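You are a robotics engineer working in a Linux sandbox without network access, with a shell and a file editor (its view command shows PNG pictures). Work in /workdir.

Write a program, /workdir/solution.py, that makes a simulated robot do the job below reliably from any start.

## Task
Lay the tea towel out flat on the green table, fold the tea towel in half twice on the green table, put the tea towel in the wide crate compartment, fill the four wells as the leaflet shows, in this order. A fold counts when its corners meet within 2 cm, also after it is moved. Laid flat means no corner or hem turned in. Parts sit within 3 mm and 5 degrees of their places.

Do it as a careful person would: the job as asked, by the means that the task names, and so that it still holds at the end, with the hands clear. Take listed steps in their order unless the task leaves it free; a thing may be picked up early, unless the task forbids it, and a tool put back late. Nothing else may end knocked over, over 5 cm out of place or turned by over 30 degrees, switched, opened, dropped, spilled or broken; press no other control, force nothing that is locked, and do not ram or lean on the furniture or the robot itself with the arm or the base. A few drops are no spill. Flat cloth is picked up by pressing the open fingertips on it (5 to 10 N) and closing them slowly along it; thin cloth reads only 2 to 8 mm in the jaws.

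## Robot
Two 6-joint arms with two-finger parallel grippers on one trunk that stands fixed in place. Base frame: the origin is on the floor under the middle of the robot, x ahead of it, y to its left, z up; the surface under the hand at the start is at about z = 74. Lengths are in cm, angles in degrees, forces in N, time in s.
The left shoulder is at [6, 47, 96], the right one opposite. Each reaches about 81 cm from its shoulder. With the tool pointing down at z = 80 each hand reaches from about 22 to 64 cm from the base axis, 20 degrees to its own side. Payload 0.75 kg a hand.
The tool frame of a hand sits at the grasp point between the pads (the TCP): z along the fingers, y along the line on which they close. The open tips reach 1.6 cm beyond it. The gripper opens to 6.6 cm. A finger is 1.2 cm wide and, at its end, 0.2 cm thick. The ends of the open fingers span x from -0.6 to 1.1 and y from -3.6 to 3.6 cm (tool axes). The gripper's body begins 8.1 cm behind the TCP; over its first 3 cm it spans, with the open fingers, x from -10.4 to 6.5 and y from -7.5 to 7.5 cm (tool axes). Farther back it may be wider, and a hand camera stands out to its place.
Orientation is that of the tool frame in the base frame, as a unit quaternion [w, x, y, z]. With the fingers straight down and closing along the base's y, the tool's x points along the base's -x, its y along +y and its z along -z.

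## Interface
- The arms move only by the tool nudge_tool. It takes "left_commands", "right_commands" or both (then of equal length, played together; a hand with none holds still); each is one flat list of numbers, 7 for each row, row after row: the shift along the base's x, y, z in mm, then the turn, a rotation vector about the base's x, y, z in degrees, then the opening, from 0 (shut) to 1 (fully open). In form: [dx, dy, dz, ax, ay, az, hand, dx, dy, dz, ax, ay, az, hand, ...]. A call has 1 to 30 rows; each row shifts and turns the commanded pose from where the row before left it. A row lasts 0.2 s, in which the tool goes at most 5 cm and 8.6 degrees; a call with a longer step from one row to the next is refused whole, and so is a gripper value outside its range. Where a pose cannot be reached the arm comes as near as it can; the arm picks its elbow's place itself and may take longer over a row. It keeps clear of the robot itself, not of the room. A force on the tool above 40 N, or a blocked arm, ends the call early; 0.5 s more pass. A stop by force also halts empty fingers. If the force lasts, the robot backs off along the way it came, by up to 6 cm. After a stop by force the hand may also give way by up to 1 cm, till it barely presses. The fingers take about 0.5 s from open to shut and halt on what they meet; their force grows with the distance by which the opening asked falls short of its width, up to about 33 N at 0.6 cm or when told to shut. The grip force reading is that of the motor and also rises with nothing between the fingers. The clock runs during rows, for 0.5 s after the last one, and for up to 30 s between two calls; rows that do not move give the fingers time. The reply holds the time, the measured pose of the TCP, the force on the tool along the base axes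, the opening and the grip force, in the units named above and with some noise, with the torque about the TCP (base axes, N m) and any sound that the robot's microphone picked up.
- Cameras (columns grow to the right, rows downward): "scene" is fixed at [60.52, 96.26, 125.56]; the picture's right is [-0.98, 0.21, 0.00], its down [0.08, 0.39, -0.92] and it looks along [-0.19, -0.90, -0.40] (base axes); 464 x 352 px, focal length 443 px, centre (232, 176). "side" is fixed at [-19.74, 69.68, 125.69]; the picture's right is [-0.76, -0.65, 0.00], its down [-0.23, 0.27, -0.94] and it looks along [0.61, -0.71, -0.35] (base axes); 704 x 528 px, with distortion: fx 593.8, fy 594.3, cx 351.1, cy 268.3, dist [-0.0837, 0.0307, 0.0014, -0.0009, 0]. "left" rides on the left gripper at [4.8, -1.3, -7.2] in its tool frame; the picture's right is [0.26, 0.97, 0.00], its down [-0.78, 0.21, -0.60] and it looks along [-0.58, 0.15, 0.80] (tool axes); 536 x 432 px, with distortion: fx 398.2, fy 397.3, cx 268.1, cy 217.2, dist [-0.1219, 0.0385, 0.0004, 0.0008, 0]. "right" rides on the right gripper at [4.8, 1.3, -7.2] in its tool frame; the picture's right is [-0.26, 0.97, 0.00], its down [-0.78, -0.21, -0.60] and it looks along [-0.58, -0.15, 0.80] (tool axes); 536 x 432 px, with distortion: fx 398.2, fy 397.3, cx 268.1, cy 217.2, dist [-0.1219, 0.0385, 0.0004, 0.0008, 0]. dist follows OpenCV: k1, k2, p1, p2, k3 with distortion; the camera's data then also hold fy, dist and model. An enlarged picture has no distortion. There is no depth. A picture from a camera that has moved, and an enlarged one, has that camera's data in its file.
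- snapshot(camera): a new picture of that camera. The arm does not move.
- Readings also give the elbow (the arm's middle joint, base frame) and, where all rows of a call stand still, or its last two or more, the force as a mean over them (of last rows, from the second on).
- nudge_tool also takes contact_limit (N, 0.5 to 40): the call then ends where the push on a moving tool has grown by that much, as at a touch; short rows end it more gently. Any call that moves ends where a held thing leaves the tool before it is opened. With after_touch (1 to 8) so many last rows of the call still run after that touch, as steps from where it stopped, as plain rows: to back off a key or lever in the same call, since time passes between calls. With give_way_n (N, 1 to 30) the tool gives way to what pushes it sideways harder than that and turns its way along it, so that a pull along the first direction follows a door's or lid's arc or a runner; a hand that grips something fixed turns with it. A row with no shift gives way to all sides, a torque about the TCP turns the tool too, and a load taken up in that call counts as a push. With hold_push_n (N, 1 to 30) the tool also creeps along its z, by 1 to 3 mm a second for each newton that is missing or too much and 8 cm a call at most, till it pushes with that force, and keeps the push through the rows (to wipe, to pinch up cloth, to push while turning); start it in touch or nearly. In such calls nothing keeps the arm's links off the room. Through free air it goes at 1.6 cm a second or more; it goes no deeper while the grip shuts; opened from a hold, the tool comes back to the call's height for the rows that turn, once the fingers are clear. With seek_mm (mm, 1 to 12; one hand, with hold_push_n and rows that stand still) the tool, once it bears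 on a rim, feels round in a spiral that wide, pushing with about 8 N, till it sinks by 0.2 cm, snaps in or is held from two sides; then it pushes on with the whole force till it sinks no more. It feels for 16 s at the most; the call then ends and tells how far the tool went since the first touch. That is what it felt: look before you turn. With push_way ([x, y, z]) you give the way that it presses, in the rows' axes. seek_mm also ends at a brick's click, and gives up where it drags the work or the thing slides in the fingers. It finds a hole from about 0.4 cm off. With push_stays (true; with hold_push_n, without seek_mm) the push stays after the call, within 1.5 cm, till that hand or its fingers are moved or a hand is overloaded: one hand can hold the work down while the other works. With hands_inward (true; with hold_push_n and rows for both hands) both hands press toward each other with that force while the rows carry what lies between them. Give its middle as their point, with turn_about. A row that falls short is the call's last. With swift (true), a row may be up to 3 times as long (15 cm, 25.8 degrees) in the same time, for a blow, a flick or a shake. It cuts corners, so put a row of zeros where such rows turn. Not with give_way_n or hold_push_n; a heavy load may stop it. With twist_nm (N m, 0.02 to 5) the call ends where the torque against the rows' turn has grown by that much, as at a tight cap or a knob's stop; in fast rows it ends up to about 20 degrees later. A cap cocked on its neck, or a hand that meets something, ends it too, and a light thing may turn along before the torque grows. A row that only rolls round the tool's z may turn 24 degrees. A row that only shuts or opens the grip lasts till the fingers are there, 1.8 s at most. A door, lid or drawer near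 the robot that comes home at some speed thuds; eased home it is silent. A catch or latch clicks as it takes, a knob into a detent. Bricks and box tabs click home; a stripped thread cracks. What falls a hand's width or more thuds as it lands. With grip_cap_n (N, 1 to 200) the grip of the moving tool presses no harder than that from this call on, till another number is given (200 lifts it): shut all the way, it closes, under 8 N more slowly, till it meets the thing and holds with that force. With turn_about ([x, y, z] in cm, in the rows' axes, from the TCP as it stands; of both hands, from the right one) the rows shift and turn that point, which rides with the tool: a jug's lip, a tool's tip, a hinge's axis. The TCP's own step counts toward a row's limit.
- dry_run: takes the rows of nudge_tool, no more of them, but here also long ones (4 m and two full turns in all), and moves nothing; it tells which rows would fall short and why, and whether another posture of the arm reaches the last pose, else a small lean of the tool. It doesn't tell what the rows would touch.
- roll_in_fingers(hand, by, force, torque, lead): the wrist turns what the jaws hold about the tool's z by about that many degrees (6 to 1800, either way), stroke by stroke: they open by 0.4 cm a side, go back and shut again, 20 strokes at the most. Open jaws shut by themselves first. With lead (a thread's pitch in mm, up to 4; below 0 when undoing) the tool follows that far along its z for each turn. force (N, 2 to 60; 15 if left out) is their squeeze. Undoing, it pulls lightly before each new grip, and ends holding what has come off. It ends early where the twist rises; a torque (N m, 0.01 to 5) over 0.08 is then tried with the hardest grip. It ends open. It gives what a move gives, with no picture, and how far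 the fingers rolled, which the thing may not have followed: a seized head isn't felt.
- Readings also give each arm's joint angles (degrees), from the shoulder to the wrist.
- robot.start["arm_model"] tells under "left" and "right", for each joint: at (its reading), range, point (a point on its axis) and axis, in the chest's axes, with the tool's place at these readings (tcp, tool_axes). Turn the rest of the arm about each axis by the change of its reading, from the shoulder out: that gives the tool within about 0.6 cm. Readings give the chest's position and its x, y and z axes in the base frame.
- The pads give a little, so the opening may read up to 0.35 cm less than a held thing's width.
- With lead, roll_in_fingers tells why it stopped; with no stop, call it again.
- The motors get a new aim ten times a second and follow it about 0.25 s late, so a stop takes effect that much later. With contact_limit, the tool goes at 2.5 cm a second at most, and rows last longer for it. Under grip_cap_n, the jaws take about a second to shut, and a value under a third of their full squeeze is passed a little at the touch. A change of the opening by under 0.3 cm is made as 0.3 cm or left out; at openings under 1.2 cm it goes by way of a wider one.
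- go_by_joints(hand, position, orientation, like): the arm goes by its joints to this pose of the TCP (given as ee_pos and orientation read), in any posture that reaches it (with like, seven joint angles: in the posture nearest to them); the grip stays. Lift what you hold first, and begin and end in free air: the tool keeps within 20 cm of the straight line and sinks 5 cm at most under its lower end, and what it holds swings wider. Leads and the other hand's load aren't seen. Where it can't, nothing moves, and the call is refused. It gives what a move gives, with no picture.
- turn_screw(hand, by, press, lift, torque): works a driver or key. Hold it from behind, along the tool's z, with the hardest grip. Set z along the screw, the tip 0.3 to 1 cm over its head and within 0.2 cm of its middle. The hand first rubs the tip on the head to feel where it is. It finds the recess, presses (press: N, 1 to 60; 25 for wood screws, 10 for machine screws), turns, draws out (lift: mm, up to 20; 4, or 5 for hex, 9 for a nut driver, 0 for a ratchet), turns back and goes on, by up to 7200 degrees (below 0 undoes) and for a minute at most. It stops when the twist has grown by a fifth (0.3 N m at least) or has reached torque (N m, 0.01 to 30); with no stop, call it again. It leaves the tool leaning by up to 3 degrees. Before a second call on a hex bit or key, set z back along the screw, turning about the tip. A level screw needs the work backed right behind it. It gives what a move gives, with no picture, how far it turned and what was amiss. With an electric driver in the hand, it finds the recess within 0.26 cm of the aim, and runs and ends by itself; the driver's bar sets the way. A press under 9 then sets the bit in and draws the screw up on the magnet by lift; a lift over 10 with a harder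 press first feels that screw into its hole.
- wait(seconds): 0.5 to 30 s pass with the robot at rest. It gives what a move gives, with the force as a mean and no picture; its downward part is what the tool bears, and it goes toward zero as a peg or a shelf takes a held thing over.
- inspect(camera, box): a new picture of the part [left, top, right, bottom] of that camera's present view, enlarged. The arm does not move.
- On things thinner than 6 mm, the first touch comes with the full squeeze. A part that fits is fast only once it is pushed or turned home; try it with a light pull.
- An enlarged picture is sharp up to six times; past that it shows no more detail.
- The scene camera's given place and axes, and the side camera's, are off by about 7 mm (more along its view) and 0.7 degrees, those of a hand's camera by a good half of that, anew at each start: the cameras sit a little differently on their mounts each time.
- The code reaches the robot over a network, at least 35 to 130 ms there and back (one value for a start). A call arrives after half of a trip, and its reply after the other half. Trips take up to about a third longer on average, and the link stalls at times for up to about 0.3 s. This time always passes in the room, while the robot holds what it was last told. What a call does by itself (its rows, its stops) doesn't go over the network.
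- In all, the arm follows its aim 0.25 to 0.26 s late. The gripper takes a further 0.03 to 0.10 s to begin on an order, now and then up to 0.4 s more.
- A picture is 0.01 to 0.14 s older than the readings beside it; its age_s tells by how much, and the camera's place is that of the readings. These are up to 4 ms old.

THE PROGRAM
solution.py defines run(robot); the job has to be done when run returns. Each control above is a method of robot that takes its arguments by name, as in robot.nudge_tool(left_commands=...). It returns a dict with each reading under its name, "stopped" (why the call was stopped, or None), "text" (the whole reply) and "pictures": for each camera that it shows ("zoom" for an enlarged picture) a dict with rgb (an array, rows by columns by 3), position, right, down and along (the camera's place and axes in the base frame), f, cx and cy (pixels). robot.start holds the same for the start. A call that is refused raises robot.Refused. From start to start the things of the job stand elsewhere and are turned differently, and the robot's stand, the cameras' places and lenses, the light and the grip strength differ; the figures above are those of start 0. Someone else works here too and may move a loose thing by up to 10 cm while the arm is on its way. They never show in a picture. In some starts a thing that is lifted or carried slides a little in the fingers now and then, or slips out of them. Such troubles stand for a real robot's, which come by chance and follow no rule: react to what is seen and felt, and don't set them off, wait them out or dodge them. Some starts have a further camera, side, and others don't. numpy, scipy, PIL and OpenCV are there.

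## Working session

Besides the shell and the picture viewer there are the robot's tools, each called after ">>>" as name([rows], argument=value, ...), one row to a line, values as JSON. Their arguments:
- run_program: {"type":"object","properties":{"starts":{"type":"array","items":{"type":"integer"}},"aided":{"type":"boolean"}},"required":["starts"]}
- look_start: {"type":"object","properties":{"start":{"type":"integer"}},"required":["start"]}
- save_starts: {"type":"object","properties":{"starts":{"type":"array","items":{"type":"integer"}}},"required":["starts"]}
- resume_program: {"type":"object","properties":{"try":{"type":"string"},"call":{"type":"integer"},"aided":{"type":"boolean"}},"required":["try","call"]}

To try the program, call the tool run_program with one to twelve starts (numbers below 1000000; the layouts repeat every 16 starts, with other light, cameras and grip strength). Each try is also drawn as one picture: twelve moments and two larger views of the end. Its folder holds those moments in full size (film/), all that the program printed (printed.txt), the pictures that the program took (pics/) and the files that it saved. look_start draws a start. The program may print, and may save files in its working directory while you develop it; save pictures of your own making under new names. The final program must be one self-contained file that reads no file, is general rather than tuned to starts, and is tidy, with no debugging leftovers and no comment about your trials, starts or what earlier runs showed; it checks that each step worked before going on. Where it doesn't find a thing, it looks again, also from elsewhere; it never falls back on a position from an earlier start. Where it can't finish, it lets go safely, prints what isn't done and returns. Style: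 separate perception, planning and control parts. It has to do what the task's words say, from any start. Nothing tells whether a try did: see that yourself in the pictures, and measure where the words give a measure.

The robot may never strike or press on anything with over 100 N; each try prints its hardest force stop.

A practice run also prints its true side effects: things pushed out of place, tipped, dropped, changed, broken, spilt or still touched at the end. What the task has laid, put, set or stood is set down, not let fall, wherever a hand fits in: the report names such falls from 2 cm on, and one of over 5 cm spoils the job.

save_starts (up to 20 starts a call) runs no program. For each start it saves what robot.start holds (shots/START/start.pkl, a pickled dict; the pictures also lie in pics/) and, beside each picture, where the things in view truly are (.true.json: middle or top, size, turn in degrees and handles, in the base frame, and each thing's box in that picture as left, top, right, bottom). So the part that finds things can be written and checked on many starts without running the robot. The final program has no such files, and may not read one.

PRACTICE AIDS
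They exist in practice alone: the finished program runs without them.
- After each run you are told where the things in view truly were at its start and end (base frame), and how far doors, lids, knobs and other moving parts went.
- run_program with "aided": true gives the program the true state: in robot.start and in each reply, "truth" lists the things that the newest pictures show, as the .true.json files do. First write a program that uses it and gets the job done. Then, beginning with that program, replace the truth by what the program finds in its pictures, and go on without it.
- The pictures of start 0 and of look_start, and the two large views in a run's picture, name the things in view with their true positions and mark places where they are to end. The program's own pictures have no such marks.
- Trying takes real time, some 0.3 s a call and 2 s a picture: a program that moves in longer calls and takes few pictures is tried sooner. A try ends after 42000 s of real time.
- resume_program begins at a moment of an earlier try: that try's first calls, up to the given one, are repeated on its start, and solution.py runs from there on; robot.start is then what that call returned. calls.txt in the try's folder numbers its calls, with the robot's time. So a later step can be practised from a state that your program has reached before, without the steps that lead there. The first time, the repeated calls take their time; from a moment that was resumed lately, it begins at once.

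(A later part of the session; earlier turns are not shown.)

```bash
cd /workdir; wc -c src/h_job.py; head -c 29000 src/h_job.py
```

```text
25487 src/h_job.py


# ======================================================================================
# The job
# ======================================================================================

class Scene:
    """What is known of the things on the table, and the looks that keep it up to date."""

    def __init__(self, rig):
        self.rig = rig
        self.crate = self.leaflet = self.layout = self.towel = self.towel_centre = None
        self.places = {}
        self.confirmed = set()

    def blocks(self, but=None):
        things = [(CRATE, self.crate), (LEAFLET, self.leaflet), *self.places.items()]
        return [STAND] + [block_of(solid, pose) for solid, pose in things if pose is not None and solid is not but]

    def note(self, item, pose):
        self.places[item] = pose
        self.confirmed.discard(item)
        self.rig.blocks = self.blocks()

    def place_of(self, item):
        if self.places[item] is None:
            self.find_item(item)
        return self.places[item]

    def look(self, spots, distance):
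        """A picture from each hand that is given a spot to look at."""
        self.rig.travel(plan_looks(self.rig.arms, spots, distance, self.rig.blocks), {h: JAW_SPAN for h in spots})
        return [self.rig.look(h) for h in spots]

    def look_at(self, spot, distance):
        return self.look({"left" if spot[1] > 0 else "right": spot}, distance)

    def look_around(self):
        return [view for x, y in ((32, 34), (58, 32), (58, 10), (32, 10))
                for view in self.look({"left": (x, y), "right": (x, y - 40)}, 44)]

    def survey(self):
        """Look over the table, calibrate the arms on the pictures, and find everything."""
        rig, views = self.rig, []
        for poses in survey_poses():
            rig.travel(poses, {h: JAW_SPAN for h in HANDS})
            views += [rig.look(h) for h in HANDS]
        if calibrate_by_features(rig.arms, Matches(views)) < 0.5:
            raise Failure("the hand cameras' pictures do not fit together")
        for hand in HANDS:
            rig.resync(hand)
        top = TopView(views, (15, -90), (92, 62), 0.3)
        self.crate = find_crate(views, top)
        self.leaflet = find_leaflet(views, top, self.crate)
        self.layout = Layout(find_near_edge(top), find_left_edge(top), self.crate)
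        for item in ITEMS:
            self.note(item, self.spot_item(item, views))
        self.towel_centre = self.outline(views[:12]).centre

    def spot_item(self, item, views):
        return item.find(views, [block_of(CRATE, self.crate), block_of(LEAFLET, self.leaflet)], (53, -11), (36, 74), 0.25)

    def find_item(self, item, near=None):
        """Look for an item around a place, and failing that everywhere."""
        before, pose = self.places[item], None
        self.note(item, None)
        if near is not None:
            views = self.look_at(near, 34) + self.look_at(near + [0, 5, 0], 42)
            pose = item.find(views, self.blocks(), near, 18, 0.45)
        pose = pose or self.spot_item(item, self.look_around())
        if pose is None:
            raise Failure(f"the {item.name} is not in sight")
        self.note(item, pose)
        if before and norm(pose.p - before.p) < 0.8:
            self.confirmed.add(item)

    def outline(self, views):
        low, high = np.array([self.layout.near_edge + 0.8, -50]), np.array([78, self.layout.left_edge - 1.5])
        return Towel(views, low, high, self.blocks())

    def see_towel(self, views):
        """The towel's outline from these views, and from more where they miss some of it."""
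        try:
            towel = self.outline(views)
        except Failure:
            views = self.look_around()
            towel = self.outline(views)
        for distance in (36, 44, 30):
            if towel.unseen() is not None:
                views = views + self.look_at(towel.unseen(), distance)
                towel = self.outline(views)
        self.towel, self.towel_centre = towel, towel.centre
        return towel

    def see_heap(self):
        return self.see_towel(self.look({h: self.towel_centre + [0, 4 * SIDE[h]] for h in HANDS}, 42))

    def see_spread(self, *xs):
        """The towel where it has been laid, from above both its ends."""
        rounds = [{h: (x + self.layout.shift, self.layout.towel_y + 19 * SIDE[h]) for h in HANDS} for x in xs]
        return self.see_towel([view for spots in rounds for view in self.look(spots, 34)])


class TowelWork:
    """Flattens the towel, folds it twice and lays it in the crate."""

    # How far beyond the laid towel's middle and how high the hands are, row by row, while they cast it flat.
    CAST = [(16.6, 27.5), (12.2, 25.5), (8.6, 22.3), (5.6, 18.6), (2.6, 14.9), (-0.4, 12.2)]
    OVERHANG = 3.3
    LANDING = 0.7
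    SIDE_LANDING = 0.6
    DROP = 2.5

    def __init__(self, rig, scene):
        self.rig, self.scene, self.arms = rig, scene, rig.arms

    # ---- laying it flat

    def flatten(self):
        """Hang the towel by a hem and lay it out, till it is seen to lie flat."""
        towel = self.scene.see_heap()
        for _ in range(8):
            if towel.measures(TOWEL_LENGTH, TOWEL_WIDTH, 1.5):
                return
            try:
                hem, pull = self.choose_hem(towel)
                pinches = plan_hem_pinches(self.arms, hem, self.rig.blocks)
                if pinches is None:
                    self.pull_nearer(towel, pull)
                    towel = self.scene.see_heap()
                else:
                    self.lay_out(*self.take_long_hem(hem, pinches))
                    towel = self.scene.see_spread(56, 33)
            except Failure:
                self.rig.set_down_cloth()
                towel = self.scene.see_heap()
        raise Failure("the towel does not lie flat")

    def choose_hem(self, towel):
        """The likeliest hem, and the pull that would bring it within easy reach."""
        options = [(likeness, hem, plan_pull(self.arms, towel, hem, self.scene.layout.near_edge)) for likeness, hem in towel.hems()]
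        return cheapest(((norm(pull) / 25 - likeness - hem.long * (1 + 0.4 * hem.side), (hem, pull))
                         for likeness, hem, pull in options), "take the towel by a hem")

    def pull_nearer(self, towel, pull):
        hand, poses = plan_towel_slide(self.arms, towel, pull)
        self.rig.skid(hand, poses, 4.5, 4, 7)
        self.scene.towel_centre = towel.centre + (poses[-1].p - poses[0].p)[:2]

    def take_long_hem(self, hem, pinches):
        """Get both hands onto the corners of a long hem, starting from this hem; also gives the cloth's side."""
        self.rig.pinch(pinches)
        if not hem.long:
            left, right = (pinches[h].insets for h in HANDS)
            self.trail(Sheet(pinches, min(hem.length + 1, TOWEL_WIDTH) - 0.5 - left[1] - right[1], 180, left[0] - right[0]))
            pinches["right"] = self.take_trailing_corner()
        length = min(hem.length + 1, TOWEL_LENGTH + 0.3) if hem.long else TOWEL_LENGTH
        return Sheet(pinches, length - sum(k.insets[0] for k in pinches.values()), 90), hem.side

    def trail(self, sheet):
        """Hang the towel by a short hem and trail the other onto the table; the left hand keeps its corner."""
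        rig, (x, y), (left, right) = self.rig, self.scene.layout.hanging, (sheet.pinches[h] for h in HANDS)
        top = TOWEL_LENGTH - right.insets[0] + 3
        rig.carry(sheet.pinches, sheet.hoisted(rig.tips(), x, y, top), 18, calm=True)
        rig.carry(sheet.pinches, [sheet.at(x, y + 7, top - 5.5), sheet.at(x, 6, top - 6.5 + y)], 14, calm=True)
        rig.jaws({"right": JAW_SPAN})
        rig.move({"left": [left.carried(np.array([x - 12, max(10, y + 22), 96])), left.carried(np.array([x - 12, y + 28, 93]))],
                  "right": [right.carried(np.array([x + 11, -6, 106])), self.trailing_view(34)]}, 20, by_joints=True)

    def trailing_view(self, distance):
        return viewing_pose("right", at_height(self.scene.layout.hanging + [-8, 3], TABLE_Z), distance, tool_axes(45))

    def take_trailing_corner(self):
        corner = other_way(self.scene.outline([self.rig.look("right")]).outermost(-135))
        pinch = cheapest(ridge_pinches(self.arms["right"], corner, SLANTS["first"], 0, 90, self.rig.blocks),
                         "pinch the towel's corner")
        self.rig.pinch({"right": pinch})
        return pinch

    def lay_out(self, sheet, side):
        """Hang the towel by a long hem, cast its free hem onto the table on that side and lay the rest from there."""
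        rig, layout = self.rig, self.scene.layout
        more = 5.5 - np.mean([k.insets[1] for k in sheet.pinches.values()])

        def at(beyond, height):
            return sheet.at(43.3 + layout.shift + side * beyond, layout.towel_y, height)

        rig.carry(sheet.pinches, sheet.hoisted(rig.tips(), 43.3 + layout.shift + side * 10.2, layout.towel_y, 29.7 + more)
                  + [at(21.2, 28.5 + more)], 16, calm=True)
        rig.carry(sheet.pinches, [at(beyond, height + more) for beyond, height in self.CAST])
        rig.carry(sheet.pinches, [at(-9.8 - more, 3.0)], 12)
        ridges = {h: k.undone_at(at(-9.5 - more, 0)[h][0][:2]) for h, k in sheet.pinches.items()}
        draws = {h: np.array([-1.9 * side, 0.5 * SIDE[h]]) for h in HANDS}
        rig.unpinch(ridges, draws)
        rig.iron({h: k.pose(k.width, CLOTH_Z, draws[h]) for h, k in ridges.items()})

    # ---- folding

    def fold_lengthwise(self):
        """Lift the towel by its middle line, so that its halves hang together, and lay it down."""
        rig, flat, x, y = self.rig, self.scene.towel.quad, 28 + self.scene.layout.shift, self.scene.layout.towel_y
        pinches = {h: plan_crease_pinch(self.arms[h], flat, rig.blocks) for h in HANDS}
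        rig.pinch(pinches)
        sheet = Sheet(pinches, norm(pinches["left"].spot - pinches["right"].spot), 90)
        rig.carry(pinches, sheet.hoisted(rig.tips(), *flat.centre, 17.5) + [sheet.at(x, y, 17.5)], 12, calm=True)
        rig.carry(pinches, [sheet.at(x + ahead, y, height) for ahead, height in
                            ((2, 15.5), (7, 13), (11, 10.3), (19, 2.6), (20.5, 1.2))], 13)
        rig.let_go(pinches, rise=7)
        strip = self.scene.see_spread(42)
        if not strip.measures(TOWEL_LENGTH, TOWEL_WIDTH / 2, 2.6):
            raise Failure("the first fold is not even")

    def slide_over_edge(self, strip, length):
        """Slide the strip till its left end overhangs the table; returns its corners and the edge's y."""
        x, edge = self.scene.layout.lane_x, self.scene.layout.left_edge
        for _ in range(4):
            start = strip.ends["right"] + strip.leftward * (length - 6)
            goal = np.array([x, edge + self.OVERHANG - 6])
            self.rig.skid("left", plan_skid(self.arms["left"], start, goal, (heading(strip.leftward) - 180, -90),
                                            TABLE_Z + 0.4), 5, 6)
            views = self.scene.look({"left": (x, edge - 3), "right": (x, edge - 37)}, 32)
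            edge = find_left_edge(TopView(views[:1], (x - 16, edge - 6), (x + 16, edge + 6), 0.1))
            strip = self.scene.see_towel(views).quad
            if abs((strip.ends["right"] + strip.leftward * length)[1] - edge - self.OVERHANG) < 1.0:
                return strip, edge
        raise Failure("the towel cannot be slid over the table's edge")

    def take_overhang(self, strip, length, edge):
        """Take both layers of the overhanging end by their faces; returns how deep they are in the jaws."""
        rig = self.rig
        reach = (edge + 0.5 - strip.ends["right"][1]) / strip.leftward[1]
        hand = EndFold(self.arms["left"], strip.ends["right"], strip.leftward, reach)
        rig.travel({"left": hand.at(7, 13, -78)}, {"left": 6.2}, ease=False)
        rig.move({"left": [hand.at(7, -0.3, -78), hand.at(1, -0.3, -78)]}, 12)
        rig.settle(["left"], 0.2, 2)
        rig.move({"left": hand.at(0, -0.3, -78)}, 6)
        rig.jaws({"left": 0.0}, 6, {"left": hand.at(0, 0.3, -78)}, grip_cap_n=200)
        rig.play({"left": [rig.goal["left"]] * 2})
        if not rig.holds(["left"]):
            raise Failure("the jaws missed the towel's end")
        draw = np.clip(8 - strip.ends["right"][1], 0, 15)
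        rig.move({"left": [hand.at(draw * 0.3, 4, -70), hand.at(draw, 12, -55)]}, 10, by_joints=True)
        return length - reach

    def fold_across(self):
        """Lay the strip's left end onto its right end."""
        rig, strip = self.rig, self.scene.towel.quad
        length = float(np.clip(strip.lengths.mean(), 44.8, 46.0))
        strip, edge = self.slide_over_edge(strip, length)
        depth = self.take_overhang(strip, length, edge)
        lying = self.scene.outline(self.scene.look({"right": (self.scene.layout.lane_x, max(10, edge - 37))}, 32))
        corner = lying.outermost(-135).p
        way = unit(rig.tips()["left"][:2] - (corner + lying.outermost(-45).p) / 2)
        end = corner - across(way) * (strip.widths[1] / 2 - self.SIDE_LANDING)
        rig.travel({"right": HOME["right"]}, ease=False)
        hand = EndFold(self.arms["left"], end, way, depth + self.LANDING)
        rig.move({"left": [hand.at(*step) for step in ((28, 13.5, -25), (20, 16, -5), (11, 12.8, 15), (4, 7.5, 27))]},
                 11, by_joints=True)
        rig.move({"left": [hand.at(0.3, 3.5, 35), hand.at(-0.2, 1.0, 35)]}, 7, by_joints=True)
        rig.jaws({"left": 1.6}, 3, {"left": hand.at(0.2, 1.4, 35)})
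        rig.move({"left": [hand.at(-depth - 1, 1.6, 25), hand.at(-depth - 3, 6, 10)]}, 7, ease=False)
        self.see_packet("left", end + hand.way * TOWEL_LENGTH / 4)

    def see_packet(self, hand, spot):
        packet = self.scene.see_towel(self.scene.look({hand: spot}, 36))
        if not packet.measures(TOWEL_LENGTH / 2, TOWEL_WIDTH / 2, 3.0):
            raise Failure("the second fold is not even")
        return packet.quad

    # ---- into the crate

    def take_packet(self, packet):
        """Slide the folded towel to the right hand, which pinches all four layers of its open end."""
        rig, goal = self.rig, self.scene.layout.packet
        yaws = heading(packet.leftward) - 145, -55
        rig.skid("left", plan_skid(self.arms["left"], packet.centre, goal, yaws, TABLE_Z + 0.6), 6, 5)
        rig.travel({"left": HOME["left"]}, ease=False)
        packet = self.see_packet("right", goal - [0, 3])
        turn = wrap(heading(self.scene.crate.R[:, 0]) + 180 - heading(packet.leftward))
        pinches = {"right": plan_packet_pinch(self.arms["right"], packet, turn, rig.blocks)}
        rig.pinch(pinches, 7, 8)
        return pinches

    def pack(self):
        """Hang the folded towel from its open end and trail it into the crate's wide compartment."""
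        rig, crate = self.rig, self.scene.crate
        pinches = self.take_packet(self.scene.towel.quad)
        pinch, start = pinches["right"], rig.tips()["right"][:2]
        hang, end = TOWEL_LENGTH / 2 - SCOOP_DEPTH, 11.6 - SCOOP_DEPTH

        def over(x):
            return (crate.p + crate.R @ at_height(COMPARTMENT + [x, -SCOOP_SHIFT], 0.0))[:2]

        def at(xy, height, share=1.0):
            return {"right": (at_height(xy, CRATE_FLOOR_Z + height), pinch.goal * share)}

        rig.carry(pinches, [at(start + [0, 2], 8, 0), at(start + [0, 8], hang + 2, 0), at(start + [0, 6], hang + 6, 0.1),
                            at((start + over(-15)) / 2, hang + 6, 0.5), at(over(-10), hang + 6), at(over(-11), hang + 2)],
                  12, calm=True)
        rig.carry(pinches, [at(over(-7), hang - 1.5), at(over(end - 4.6), 8), at(over(end), 3.5), at(over(end), self.DROP)], 8)
        rig.let_go(pinches, 5, 4)
        rig.iron({"right": pinch.carried(at_height(over(end + SCOOP_DEPTH / 2), CRATE_FLOOR_Z + 0.6))})
        rig.move({"right": raised(rig.target("right"), 8)}, ease=False)
        views = self.scene.look({"right": over(-4)}, 36) + self.scene.look({"right": over(6)}, 36)
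        self.scene.crate = refit_crate(views, crate, 1.0)
        inside, on_walls = towel_in_crate(views, self.scene.crate)
        if not 250 < inside < 430 or on_walls > 3:
            raise Failure("the towel does not lie folded inside the compartment")


class ItemWork:
    """Moves the four items: out of the towel's way, and later into their wells."""

    # Where an item is set, try by try, beside the place at which its well is seen.
    SEARCH = [(0, 0), (0, 0), (0.3, 0), (-0.3, 0), (0, 0.35), (0, -0.35)]

    def __init__(self, rig, scene):
        self.rig, self.scene = rig, scene

    def plan(self, hand, item, goals, for_well=False):
        return plan_move(self.rig.arms[hand], item, self.scene.place_of(item), goals, self.scene.blocks(item), for_well)

    # ---- one move

    def pick(self, hand, item, grip):
        """Take an item after a last look at it; returns the pose that it had."""
        rig, pose = self.rig, self.scene.place_of(item)
        tool = moved_by(pose, grip.tool)
        hover = 2.5 + ((tip_of(tool) - pose.p - item.points @ pose.R.T) @ tool.R[:, 2]).max()
        rig.travel(dict(HOME, **{hand: drawn_back(tool, min(hover, 7.0))}), {hand: jaw_width(grip)})
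        views = [rig.look(hand)]
        seen = item.fit(views, pose, 1.0)
        if item.agreement(views, seen) > 0.55 and item.coloured(views, seen)[0] > 100:
            pose = Pose(seen.p, pose.R if item.round and standing(pose) else seen.R)
        elif item not in self.scene.confirmed:
            raise Failure(f"the {item.name} is not where it was")
        tool = moved_by(pose, grip.tool)
        rig.move({hand: drawn_back(tool, hover - 1.8)}, 8)
        rig.settle([hand], 0.12, 2)
        if not (rig.move({hand: tool}, 8) and rig.grip(hand, grip.width)):
            raise Failure(f"the jaws missed the {item.name}")
        return pose

    def bring(self, hand, grip, poses, speed, **options):
        """Move a held item through tool poses."""
        if not (self.rig.move({hand: poses}, speed, **options) and self.rig.holds([hand], grip.width - 0.7)):
            raise Failure("an item was lost or caught on its way")

    def carry(self, hand, item, grip, start, goal):
        path = plan_carry(self.rig.arms[hand], item, grip, start, goal, self.scene.blocks(item))
        if path is None:
            raise Failure(f"there is no free way for the {item.name}")
        self.bring(hand, grip, path[0], 8, ease=False)
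        self.bring(hand, grip, path[1:], 16, by_joints=True)

    def tool_for(self, hand, item, grip, goal):
        """The hand's pose that puts the held item at a goal, after a look at how it sits in the fingers."""
        view, tool = self.rig.look(hand), self.rig.pose(hand)
        axes = tool.R @ grip.tool.R.T
        return moved_by(goal, relative(tool, item.fit_held(view, Pose(tool.p - axes @ grip.tool.p, axes), tool)))

    def stand(self, hand, item, grip, goal):
        self.bring(hand, grip, raised(moved_by(goal, grip.tool), 0.05), 7)

    def insert(self, hand, item, grip, goal):
        """Lower the held item into its well; where it lands on the rim, lift it and aim anew."""
        rig = self.rig

        def sinks(height):
            self.bring(hand, grip, raised(tool, height), 4)
            return rig.pose(hand).p[2] - tool.p[2] - height

        for shift in self.SEARCH:
            tool = self.tool_for(hand, item, grip, Pose(goal.p + at_height(shift, 0.0), goal.R))
            self.bring(hand, grip, raised(tool, WELL_DEPTH + 0.7), 6)
            rig.settle([hand], 0.07, 3)
            if sinks(WELL_DEPTH - 1.0) < 0.4 and sinks(0.0) < 0.8:
                return
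            self.bring(hand, grip, raised(tool, WELL_DEPTH + 2), 6)
        raise Failure("an item does not go into its well")

    def put_back(self, hand, item, grip, start):
        rig, tool = self.rig, moved_by(start, grip.tool)
        z = max(rig.target(hand).p[2], tool.p[2] + 6.5)
        way = [Pose(at_height(pose.p, z), pose.R) for pose in (rig.target(hand), tool)]
        with contextlib.suppress(Failure):
            self.bring(hand, grip, way + [tool], 10, by_joints=True)

    def transfer(self, hand, item, grip, goal, set_down, play):
        """Take an item to a goal and open the jaws by that play; False if it had to be looked for again."""
        rig, start, done = self.rig, None, False
        try:
            start = self.pick(hand, item, grip)
            self.carry(hand, item, grip, start, goal)
            set_down(hand, item, grip, goal)
            done = True
        except Failure:
            if start and rig.holds([hand], grip.width - 0.7):
                self.put_back(hand, item, grip, start)
        near = tip_of(rig.target(hand))
        if rig.width[hand] < 0.1:
            rig.jaws({hand: min(JAW_SPAN, grip.width + play)}, 3)
        rig.back_off(hand, item.hold + 3.0)
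        if done:
            self.scene.note(item, goal)
        else:
            self.scene.find_item(item, near)
        return done

    def shift(self, item, spots, clearings):
        """Stand an item on the first spot that a hand can take it to; a lying one may go by way of a clearing."""
        pose, arms = self.scene.place_of(item), self.rig.arms
        options = [(hand, standing_at(item, spot)) for spot in spots for hand in HANDS]
        if not standing(pose):
            options += [(hand, standing_at(item, spot)) for spot in clearings for hand in HANDS]
            options += [(hand, lying_at(item, spot, pose, arms[hand].shoulder)) for spot in clearings for hand in HANDS]
        for hand, goals in options:
            plan = self.plan(hand, item, goals)
            if plan:
                self.transfer(hand, item, *plan, self.stand, 2.0)
                return
        if standing(pose):
            raise Failure(f"there is no way to move the {item.name}")
        hand = "left" if pose.p[1] > 0 else "right"
        poses = plan_drag(arms[hand], pose, self.scene.layout.clearings[0], self.scene.blocks(item))
        self.rig.skid(hand, poses, 1.5, 4)
        self.scene.find_item(item, tip_of(poses[-1]))

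    # ---- the steps

    def clear_table(self):
        """Put the items where the towel will not touch them."""
        layout, shoulder = self.scene.layout, self.rig.arms["left"].shoulder
        for _ in range(14):
            places = {item: self.scene.place_of(item) for item in ITEMS}
            in_way = [item for item, pose in places.items() if layout.room_from_towel(pose.p) < 2.8]
            if not in_way:
                return
            item = min(in_way, key=lambda item: norm(places[item].p - shoulder - [50, 0, 0]))
            others = [pose.p for other, pose in places.items() if other is not item]
            places = layout.parking_places(shoulder, others)
            self.shift(item, places[:200:20], places[:60:20])
        raise Failure("the items cannot be put out of the towel's way")

    def look_into_well(self, item, distance):
        well = at_height(seated_in(item, self.scene.crate)[0].p, TABLE_Z + CRATE_SIZE[2])
        self.rig.travel({"right": viewing_pose("right", well, distance, tool_axes(90))}, {"right": JAW_SPAN})
        return self.rig.look("right")

    def see_well(self, item):
        """Find the empty wells exactly, from just above this item's."""
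        scene = self.scene
        for distance in (20, 26, 32):
            view = self.look_into_well(item, distance)
            crate, share = align_wells(view, scene.crate, ITEMS[ITEMS.index(item):])
            if share > 0.4:
                scene.crate = crate
                return
            scene.crate = refit_crate([view], CRATE.resting(scene.crate.p, heading(scene.crate.R[:, 0])), 2.0)
        raise Failure(f"the well for the {item.name} is not in sight")

    def fill_well(self, item):
        """Bring an item within the right hand's reach and seat it in its well."""
        scene = self.scene

        def plan():
            return standing(scene.place_of(item)) and self.plan("right", item, seated_in(item, scene.crate), True)

        for _ in range(12):
            if plan():
                self.see_well(item)
            found = plan()
            if not found:
                self.shift(item, scene.layout.handovers, scene.layout.clearings)
            elif self.transfer("right", item, *found, self.insert, 1.0):
                if any(shows_seated(self.look_into_well(item, far), item, scene.place_of(item)) for far in (26, 33)):
                    return
                scene.find_item(item)
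        raise Failure(f"the {item.name} does not go into its well")


def run(robot):
    rig = Rig(robot)
    scene = Scene(rig)
    towel, items = TowelWork(rig, scene), ItemWork(rig, scene)
    steps = [("find the things", scene.survey), ("make room for the towel", items.clear_table),
             ("lay the towel flat", towel.flatten), ("fold it", towel.fold_lengthwise),
             ("fold it again", towel.fold_across), ("put it in the crate", towel.pack)]
    steps += [(f"put the {item.name} in its well", partial(items.fill_well, item)) for item in ITEMS]
    for done, (_, step) in enumerate(steps):
        try:
            step()
        except (Failure, robot.Refused) as trouble:
            print(f"Stopped: {trouble}. Not done: {', '.join(name for name, _ in steps[done:])}.")
            break
    with contextlib.suppress(Failure, robot.Refused):
        rig.set_down_cloth()
        rig.travel(HOME, ease=False)
```

```bash
cd /workdir; grep -n "def plan_look(" src/f_plan.py; sed -n '/^def plan_look(/,/^def block_of/p' src/f_plan.py; cat dev/devkit.py dev/log1.py dev/v24.py dev/last.py dev/build.sh
```

```text
146:def plan_look(arm, spot, distance, blocks, least_pitch=-24):
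def plan_look(arm, spot, distance, blocks, least_pitch=-24):
    """A clear pose from which a hand's camera looks at a spot as steeply as reach allows."""
    bearing = heading(spot[:2] - arm.shoulder[:2])
    for farther, pitch, swing in itertools.product(range(0, 31, 6), range(least_pitch, 49, 4), (0, -30, 30)):
        pose = viewing_pose(arm.hand, at_height(spot, TABLE_Z), distance + farther, tool_axes(bearing + swing, pitch))
        q = arm.inverse(pose, 2)
        if q is not None and pose.p[2] > CRUISE_Z - 2 and gap_to_blocks(arm_balls(arm, q, JAW_SPAN), blocks) > 2:
            return pose
    raise Failure(f"the {arm.hand} hand cannot look at {np.round(spot)}")


def plan_looks(arms, spots, distance, blocks):
    """Viewing poses for one hand or both, slanted enough to keep them apart."""
    for least_pitch in range(-24, 25, 8):
        poses = {h: plan_look(arms[h], np.asarray(spot), distance, blocks, least_pitch) for h, spot in spots.items()}
        balls = [arm_balls(arms[h], arms[h].inverse(pose), JAW_SPAN) for h, pose in poses.items()]
        if len(balls) == 1 or gap_between(*balls) > 4:
            break
    return poses


# ---- sharing out the table

class Layout:
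    """Where on the table the work is done."""

    def __init__(self, near_edge, left_edge, crate):
        self.near_edge, self.left_edge = near_edge, left_edge
        self.shift = max(0.0, near_edge - 23.5)
        crate_side = crate.p[1] + CRATE_SIZE[1] / 2
        self.hanging = np.array([44 + self.shift, max(-15.0, crate_side + 8.5)])
        self.towel_y = max(-3.0, crate_side + 31.5)
        self.lane_x = 38.0
        self.packet = np.array([41.0, 2.0])
        self.handovers = np.array([[32, 0], [30, -4], [36, 0]]) + [self.shift, 0]
        self.clearings = np.array([[44, 16], [42, 26], [46, 6]])

    def room_from_towel(self, xy):
        """How far a place is from everything that the towel sweeps over."""
        x, y = xy[..., 0] - self.shift, xy[..., 1]
        return np.maximum(x - 67, np.minimum(x - 50, y - self.towel_y - 24.5))

    def parking_places(self, shoulder, taken):
        """Free places out of the towel's way, the handiest first."""
        grid = np.array(list(itertools.product(np.arange(50, 78, 0.5), np.arange(self.left_edge - 4.5, 10, -0.5))))
        grid = grid[(self.room_from_towel(grid) > 3.5) & np.all([norm(grid - xy[:2]) > 7.5 for xy in taken], axis=0)]
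        return grid[np.argsort(norm(grid - shoulder[:2]))]


def block_of(solid, pose):


# ---- development only
import pickle, time, os, sys, traceback
np.set_printoptions(precision=2, suppress=True, linewidth=200)
T0 = time.time(); np.set_printoptions(legacy='1.25')
class Tap:
    def __init__(s, robot):
        s.robot = robot; s.start = robot.start; s.Refused = robot.Refused; s.log = [('start', {}, robot.start)]
        s.truth = {t['name']: t for t in robot.start.get('truth', [])}; s.out = open('dev.txt', 'w'); s.t = robot.start.get('t', 0); s.n = 0
    def say(s, *a):
        print('[%d %.0fs %.0fr]' % (s.n, s.t, time.time() - T0), *a, file=s.out, flush=True)
    def __getattr__(s, name):
        def call(**kw):
            r = getattr(s.robot, name)(**kw); s.n += 1
            s.log.append((name, kw, r)); s.t = r.get('t', s.t)
            for t in r.get('truth', []): s.truth[t['name']] = t
            odd = [(k + ': ' + str(r[k]))[:130] for k in r if not k.startswith(('left_', 'right_', 'chest', 'left joints', 'right joints', 'stops so', 'stopped in')) and k not in ('t', 'text', 'pictures', 'truth', 'taken', 'head pan, tilt') and r[k] is not None]
            if odd and name != 'inspect': s.say('NOTE', name, odd)
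            return r
        return call
    def save(s):
        pickle.dump(s.log, open('log.pkl', 'wb'))
def report(g, tag=''):
    for h in HANDS:
        a, b = g.pose(h), g.target(h)
        g.robot.say(tag, h[0], a.p, 'err', a.p - b.p, turn_vector(a.R @ b.R.T).round(1), 'F', g.force(h), 'op', g.opening(h), g.reading[h + '_finger_force'])
def practice(robot):
    tap = Tap(robot)
    try:
        main(tap)
    except BaseException:
        print(traceback.format_exc()[-250:]); tap.say(traceback.format_exc())
    tap.save()


# ---- logging for practice
job = run
def number(): return int(os.getcwd().split('start')[-1].split('_')[0])
TAP = None
NAMES = dict(zip(ITEMS, ('candle tin', 'wax melt bar', 'blue matchbox', 'small oil bottle')))
def say(*a): TAP.say(*a)
def fresh():
    TAP.snapshot(camera='scene'); return TAP.truth
def tw(tag, side=False):
    if side and 'side' in TAP.start['pictures']: TAP.snapshot(camera='side')
    T = fresh().get('tea towel')
    if T: say(tag, 'open', T['lies_open'], 'top', T['top_z'], T['own_corners'])
def ti(item, tag, pose=None):
    T = TAP.truth.get(NAMES[item])
    if T: say(tag, item.name, T['centre'], 'yaw', T['yaw'], 'tilt', T['tilt'], '' if pose is None else 'est err %s dyaw %.0f up %.0f' % (pose.p - T['centre'], wrap(heading(pose.R[:, 0]) - T['yaw'], 180), pose.R[2, 2]))
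def hook(cls, name, before=None, after=None):
    f = getattr(cls, name)
    def g(self, *a, **k):
        if before: before(self, *a)
        r = f(self, *a, **k)
        if after: after(self, r, *a)
        return r
    setattr(cls, name, g)
def fhook(name, after):
    f = globals()[name]
    def g(*a, **k):
        r = f(*a, **k); after(r, *a); return r
    globals()[name] = g
def fail(self, *a):
    Exception.__init__(self, *a); say('FAILURE', *a, [f.name for f in traceback.extract_stack()[-8:-1] if f.name != 'g'])
Failure.__init__ = fail
def rep(g, hands, tag):
    for h in hands:
        a, b = g.pose(h), g.target(h); say(tag, h[0], 'tip', tip_of(a), 'err', tip_of(a) - tip_of(b), 'op', g.opening(h), 'F', g.force(h))
def surveyed(s, r):
    pickle.dump({h: a.errors for h, a in s.rig.arms.items()}, open('cal.pkl', 'wb'))
    say('crate', s.crate.p, heading(s.crate.R[:, 0]), 'leaflet', s.leaflet.p, 'edges', s.layout.near_edge, s.layout.left_edge)
    for it in ITEMS: ti(it, 'found', s.places[it]) if s.places[it] else say('NOT FOUND', it.name)
hook(Scene, 'survey', after=surveyed)
hook(Scene, 'find_item', after=lambda s, r, it, *a: (fresh(), ti(it, 'refound', s.places[it])))
def seen(s, t, *a):
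    say('seen', t.quad.corners.round(1).tolist(), 'L', t.quad.lengths, 'W', t.quad.widths, 'rag %.1f area %.0f' % (t.raggedness(), t.area)); tw('is', True)
hook(Scene, 'see_towel', after=seen)
for cls, names in ((TowelWork, ('flatten', 'fold_lengthwise', 'fold_across', 'pack')), (ItemWork, ('clear_table', 'fill_well'))):
    for n in names: hook(cls, n, lambda s, *a, n=n: say('STAGE', n, *[x.name for x in a]), lambda s, r, *a, n=n: say('DONE', n, *[x.name for x in a]))
hook(TowelWork, 'choose_hem', after=lambda s, r, t: say('hem', [r[0].corners[h].p for h in HANDS], r[0].length, 'pull', r[1]))
hook(Rig, 'pinch', lambda g, P, *a: say('pinch', [(h[0], k.spot, round(k.yaw), k.pitch) for h, k in P.items()]), lambda g, r, P, *a: (rep(g, P, 'pinched'), [g.look(h) for h in P], tw('pinched')))
hook(Rig, 'let_go', lambda g, P, *a: (rep(g, P, 'held'), tw('held')))
hook(Rig, 'unpinch', lambda g, P, *a: (rep(g, P, 'held'), tw('held')), lambda g, r, P, *a: ([g.look(h) for h in P], tw('opened')))
hook(Rig, 'iron', lambda g, P, *a: tw('unironed') if len(P) == 1 else 0, lambda g, r, P, *a: ([g.look(h) for h in P], tw('ironed')))
hook(Rig, 'press', after=lambda g, r, P, *a: (say('level', r), rep(g, P, 'pressed')))
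hook(TowelWork, 'trail', after=lambda s, r, *a: tw('trailed', True))
hook(TowelWork, 'take_overhang', after=lambda s, r, *a: (say('depth', r), rep(s.rig, ['left'], 'drawn'), tw('drawn', True)))
hook(TowelWork, 'pack', after=lambda s, r: tw('packed', True))
fhook('towel_in_crate', lambda r, *a: (say('in crate', r), tw('crate', True)))
fhook('align_wells', lambda r, v, c, i: say('wells', r[0].p, heading(r[0].R[:, 0]), 'share %.2f' % r[1]))
fhook('shows_seated', lambda r, v, it, p: (fresh(), say('seated?', r), ti(it, 'final')))
hook(ItemWork, 'pick', after=lambda s, r, h, it, grip: (ti(it, 'picked', r), rep(s.rig, [h], 'grip')))
hook(ItemWork, 'insert', after=lambda s, r, h, *a: (rep(s.rig, [h], 'down'), s.rig.look(h)))
hook(Rig, 'feel_for_hole', lambda g, h: rep(g, [h], 'RIM'), lambda g, r, h: (rep(g, [h], 'felt'), say(g.reading['text'][:200].replace('\n', ' | '))))
def settled(g, r, hands, tol=0, *a):
    if tol == 0.07:
        g.look('right'); rep(g, hands, 'over well'); it = g.item; fresh(); ti(it, 'hover')
hook(Rig, 'settle', after=settled)
hook(ItemWork, 'transfer', lambda s, h, it, *a: setattr(s.rig, 'item', it), lambda s, r, h, it, g, goal, *a: ti(it, 'put %s' % r, goal) if fresh() else 0)
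def go_on(name):
    f = getattr(TowelWork, name)
    def g(self):
        if getattr(self, 'broken', False): return
        try: f(self)
        except Failure:
            self.broken = True; say('TOWEL GIVEN UP in', name); self.rig.set_down_cloth()
    setattr(TowelWork, name, g)
def main(robot):
    global TAP
    TAP = robot; variant(number()); job(robot)
def variant(n):
    global SCOOP_SHIFT
    SCOOP_SHIFT = (0.0, 2.0)[n % 2]; TowelWork.DROP = (2.5, 1.0)[n // 2 % 2]; say('variant shift', SCOOP_SHIFT, 'drop', TowelWork.DROP)
    for name in ('flatten', 'fold_lengthwise', 'fold_across', 'pack'): go_on(name)
    ItemWork.fill_well = lambda *a: None
    f = TowelWork.choose_hem
    def limited(s, t):
        s.n = getattr(s, 'n', 0) + 1
        if s.n > 4: raise KeyboardInterrupt
        return f(s, t)
    TowelWork.choose_hem = limited
run = practice
#!/bin/bash
# usage: build.sh [extra files]; concatenates the parts into solution.py
cd /workdir; cat src/[a-y]_*.py > dev/core.py; cat dev/core.py "$@" > solution.py; python3 -m py_compile solution.py
```

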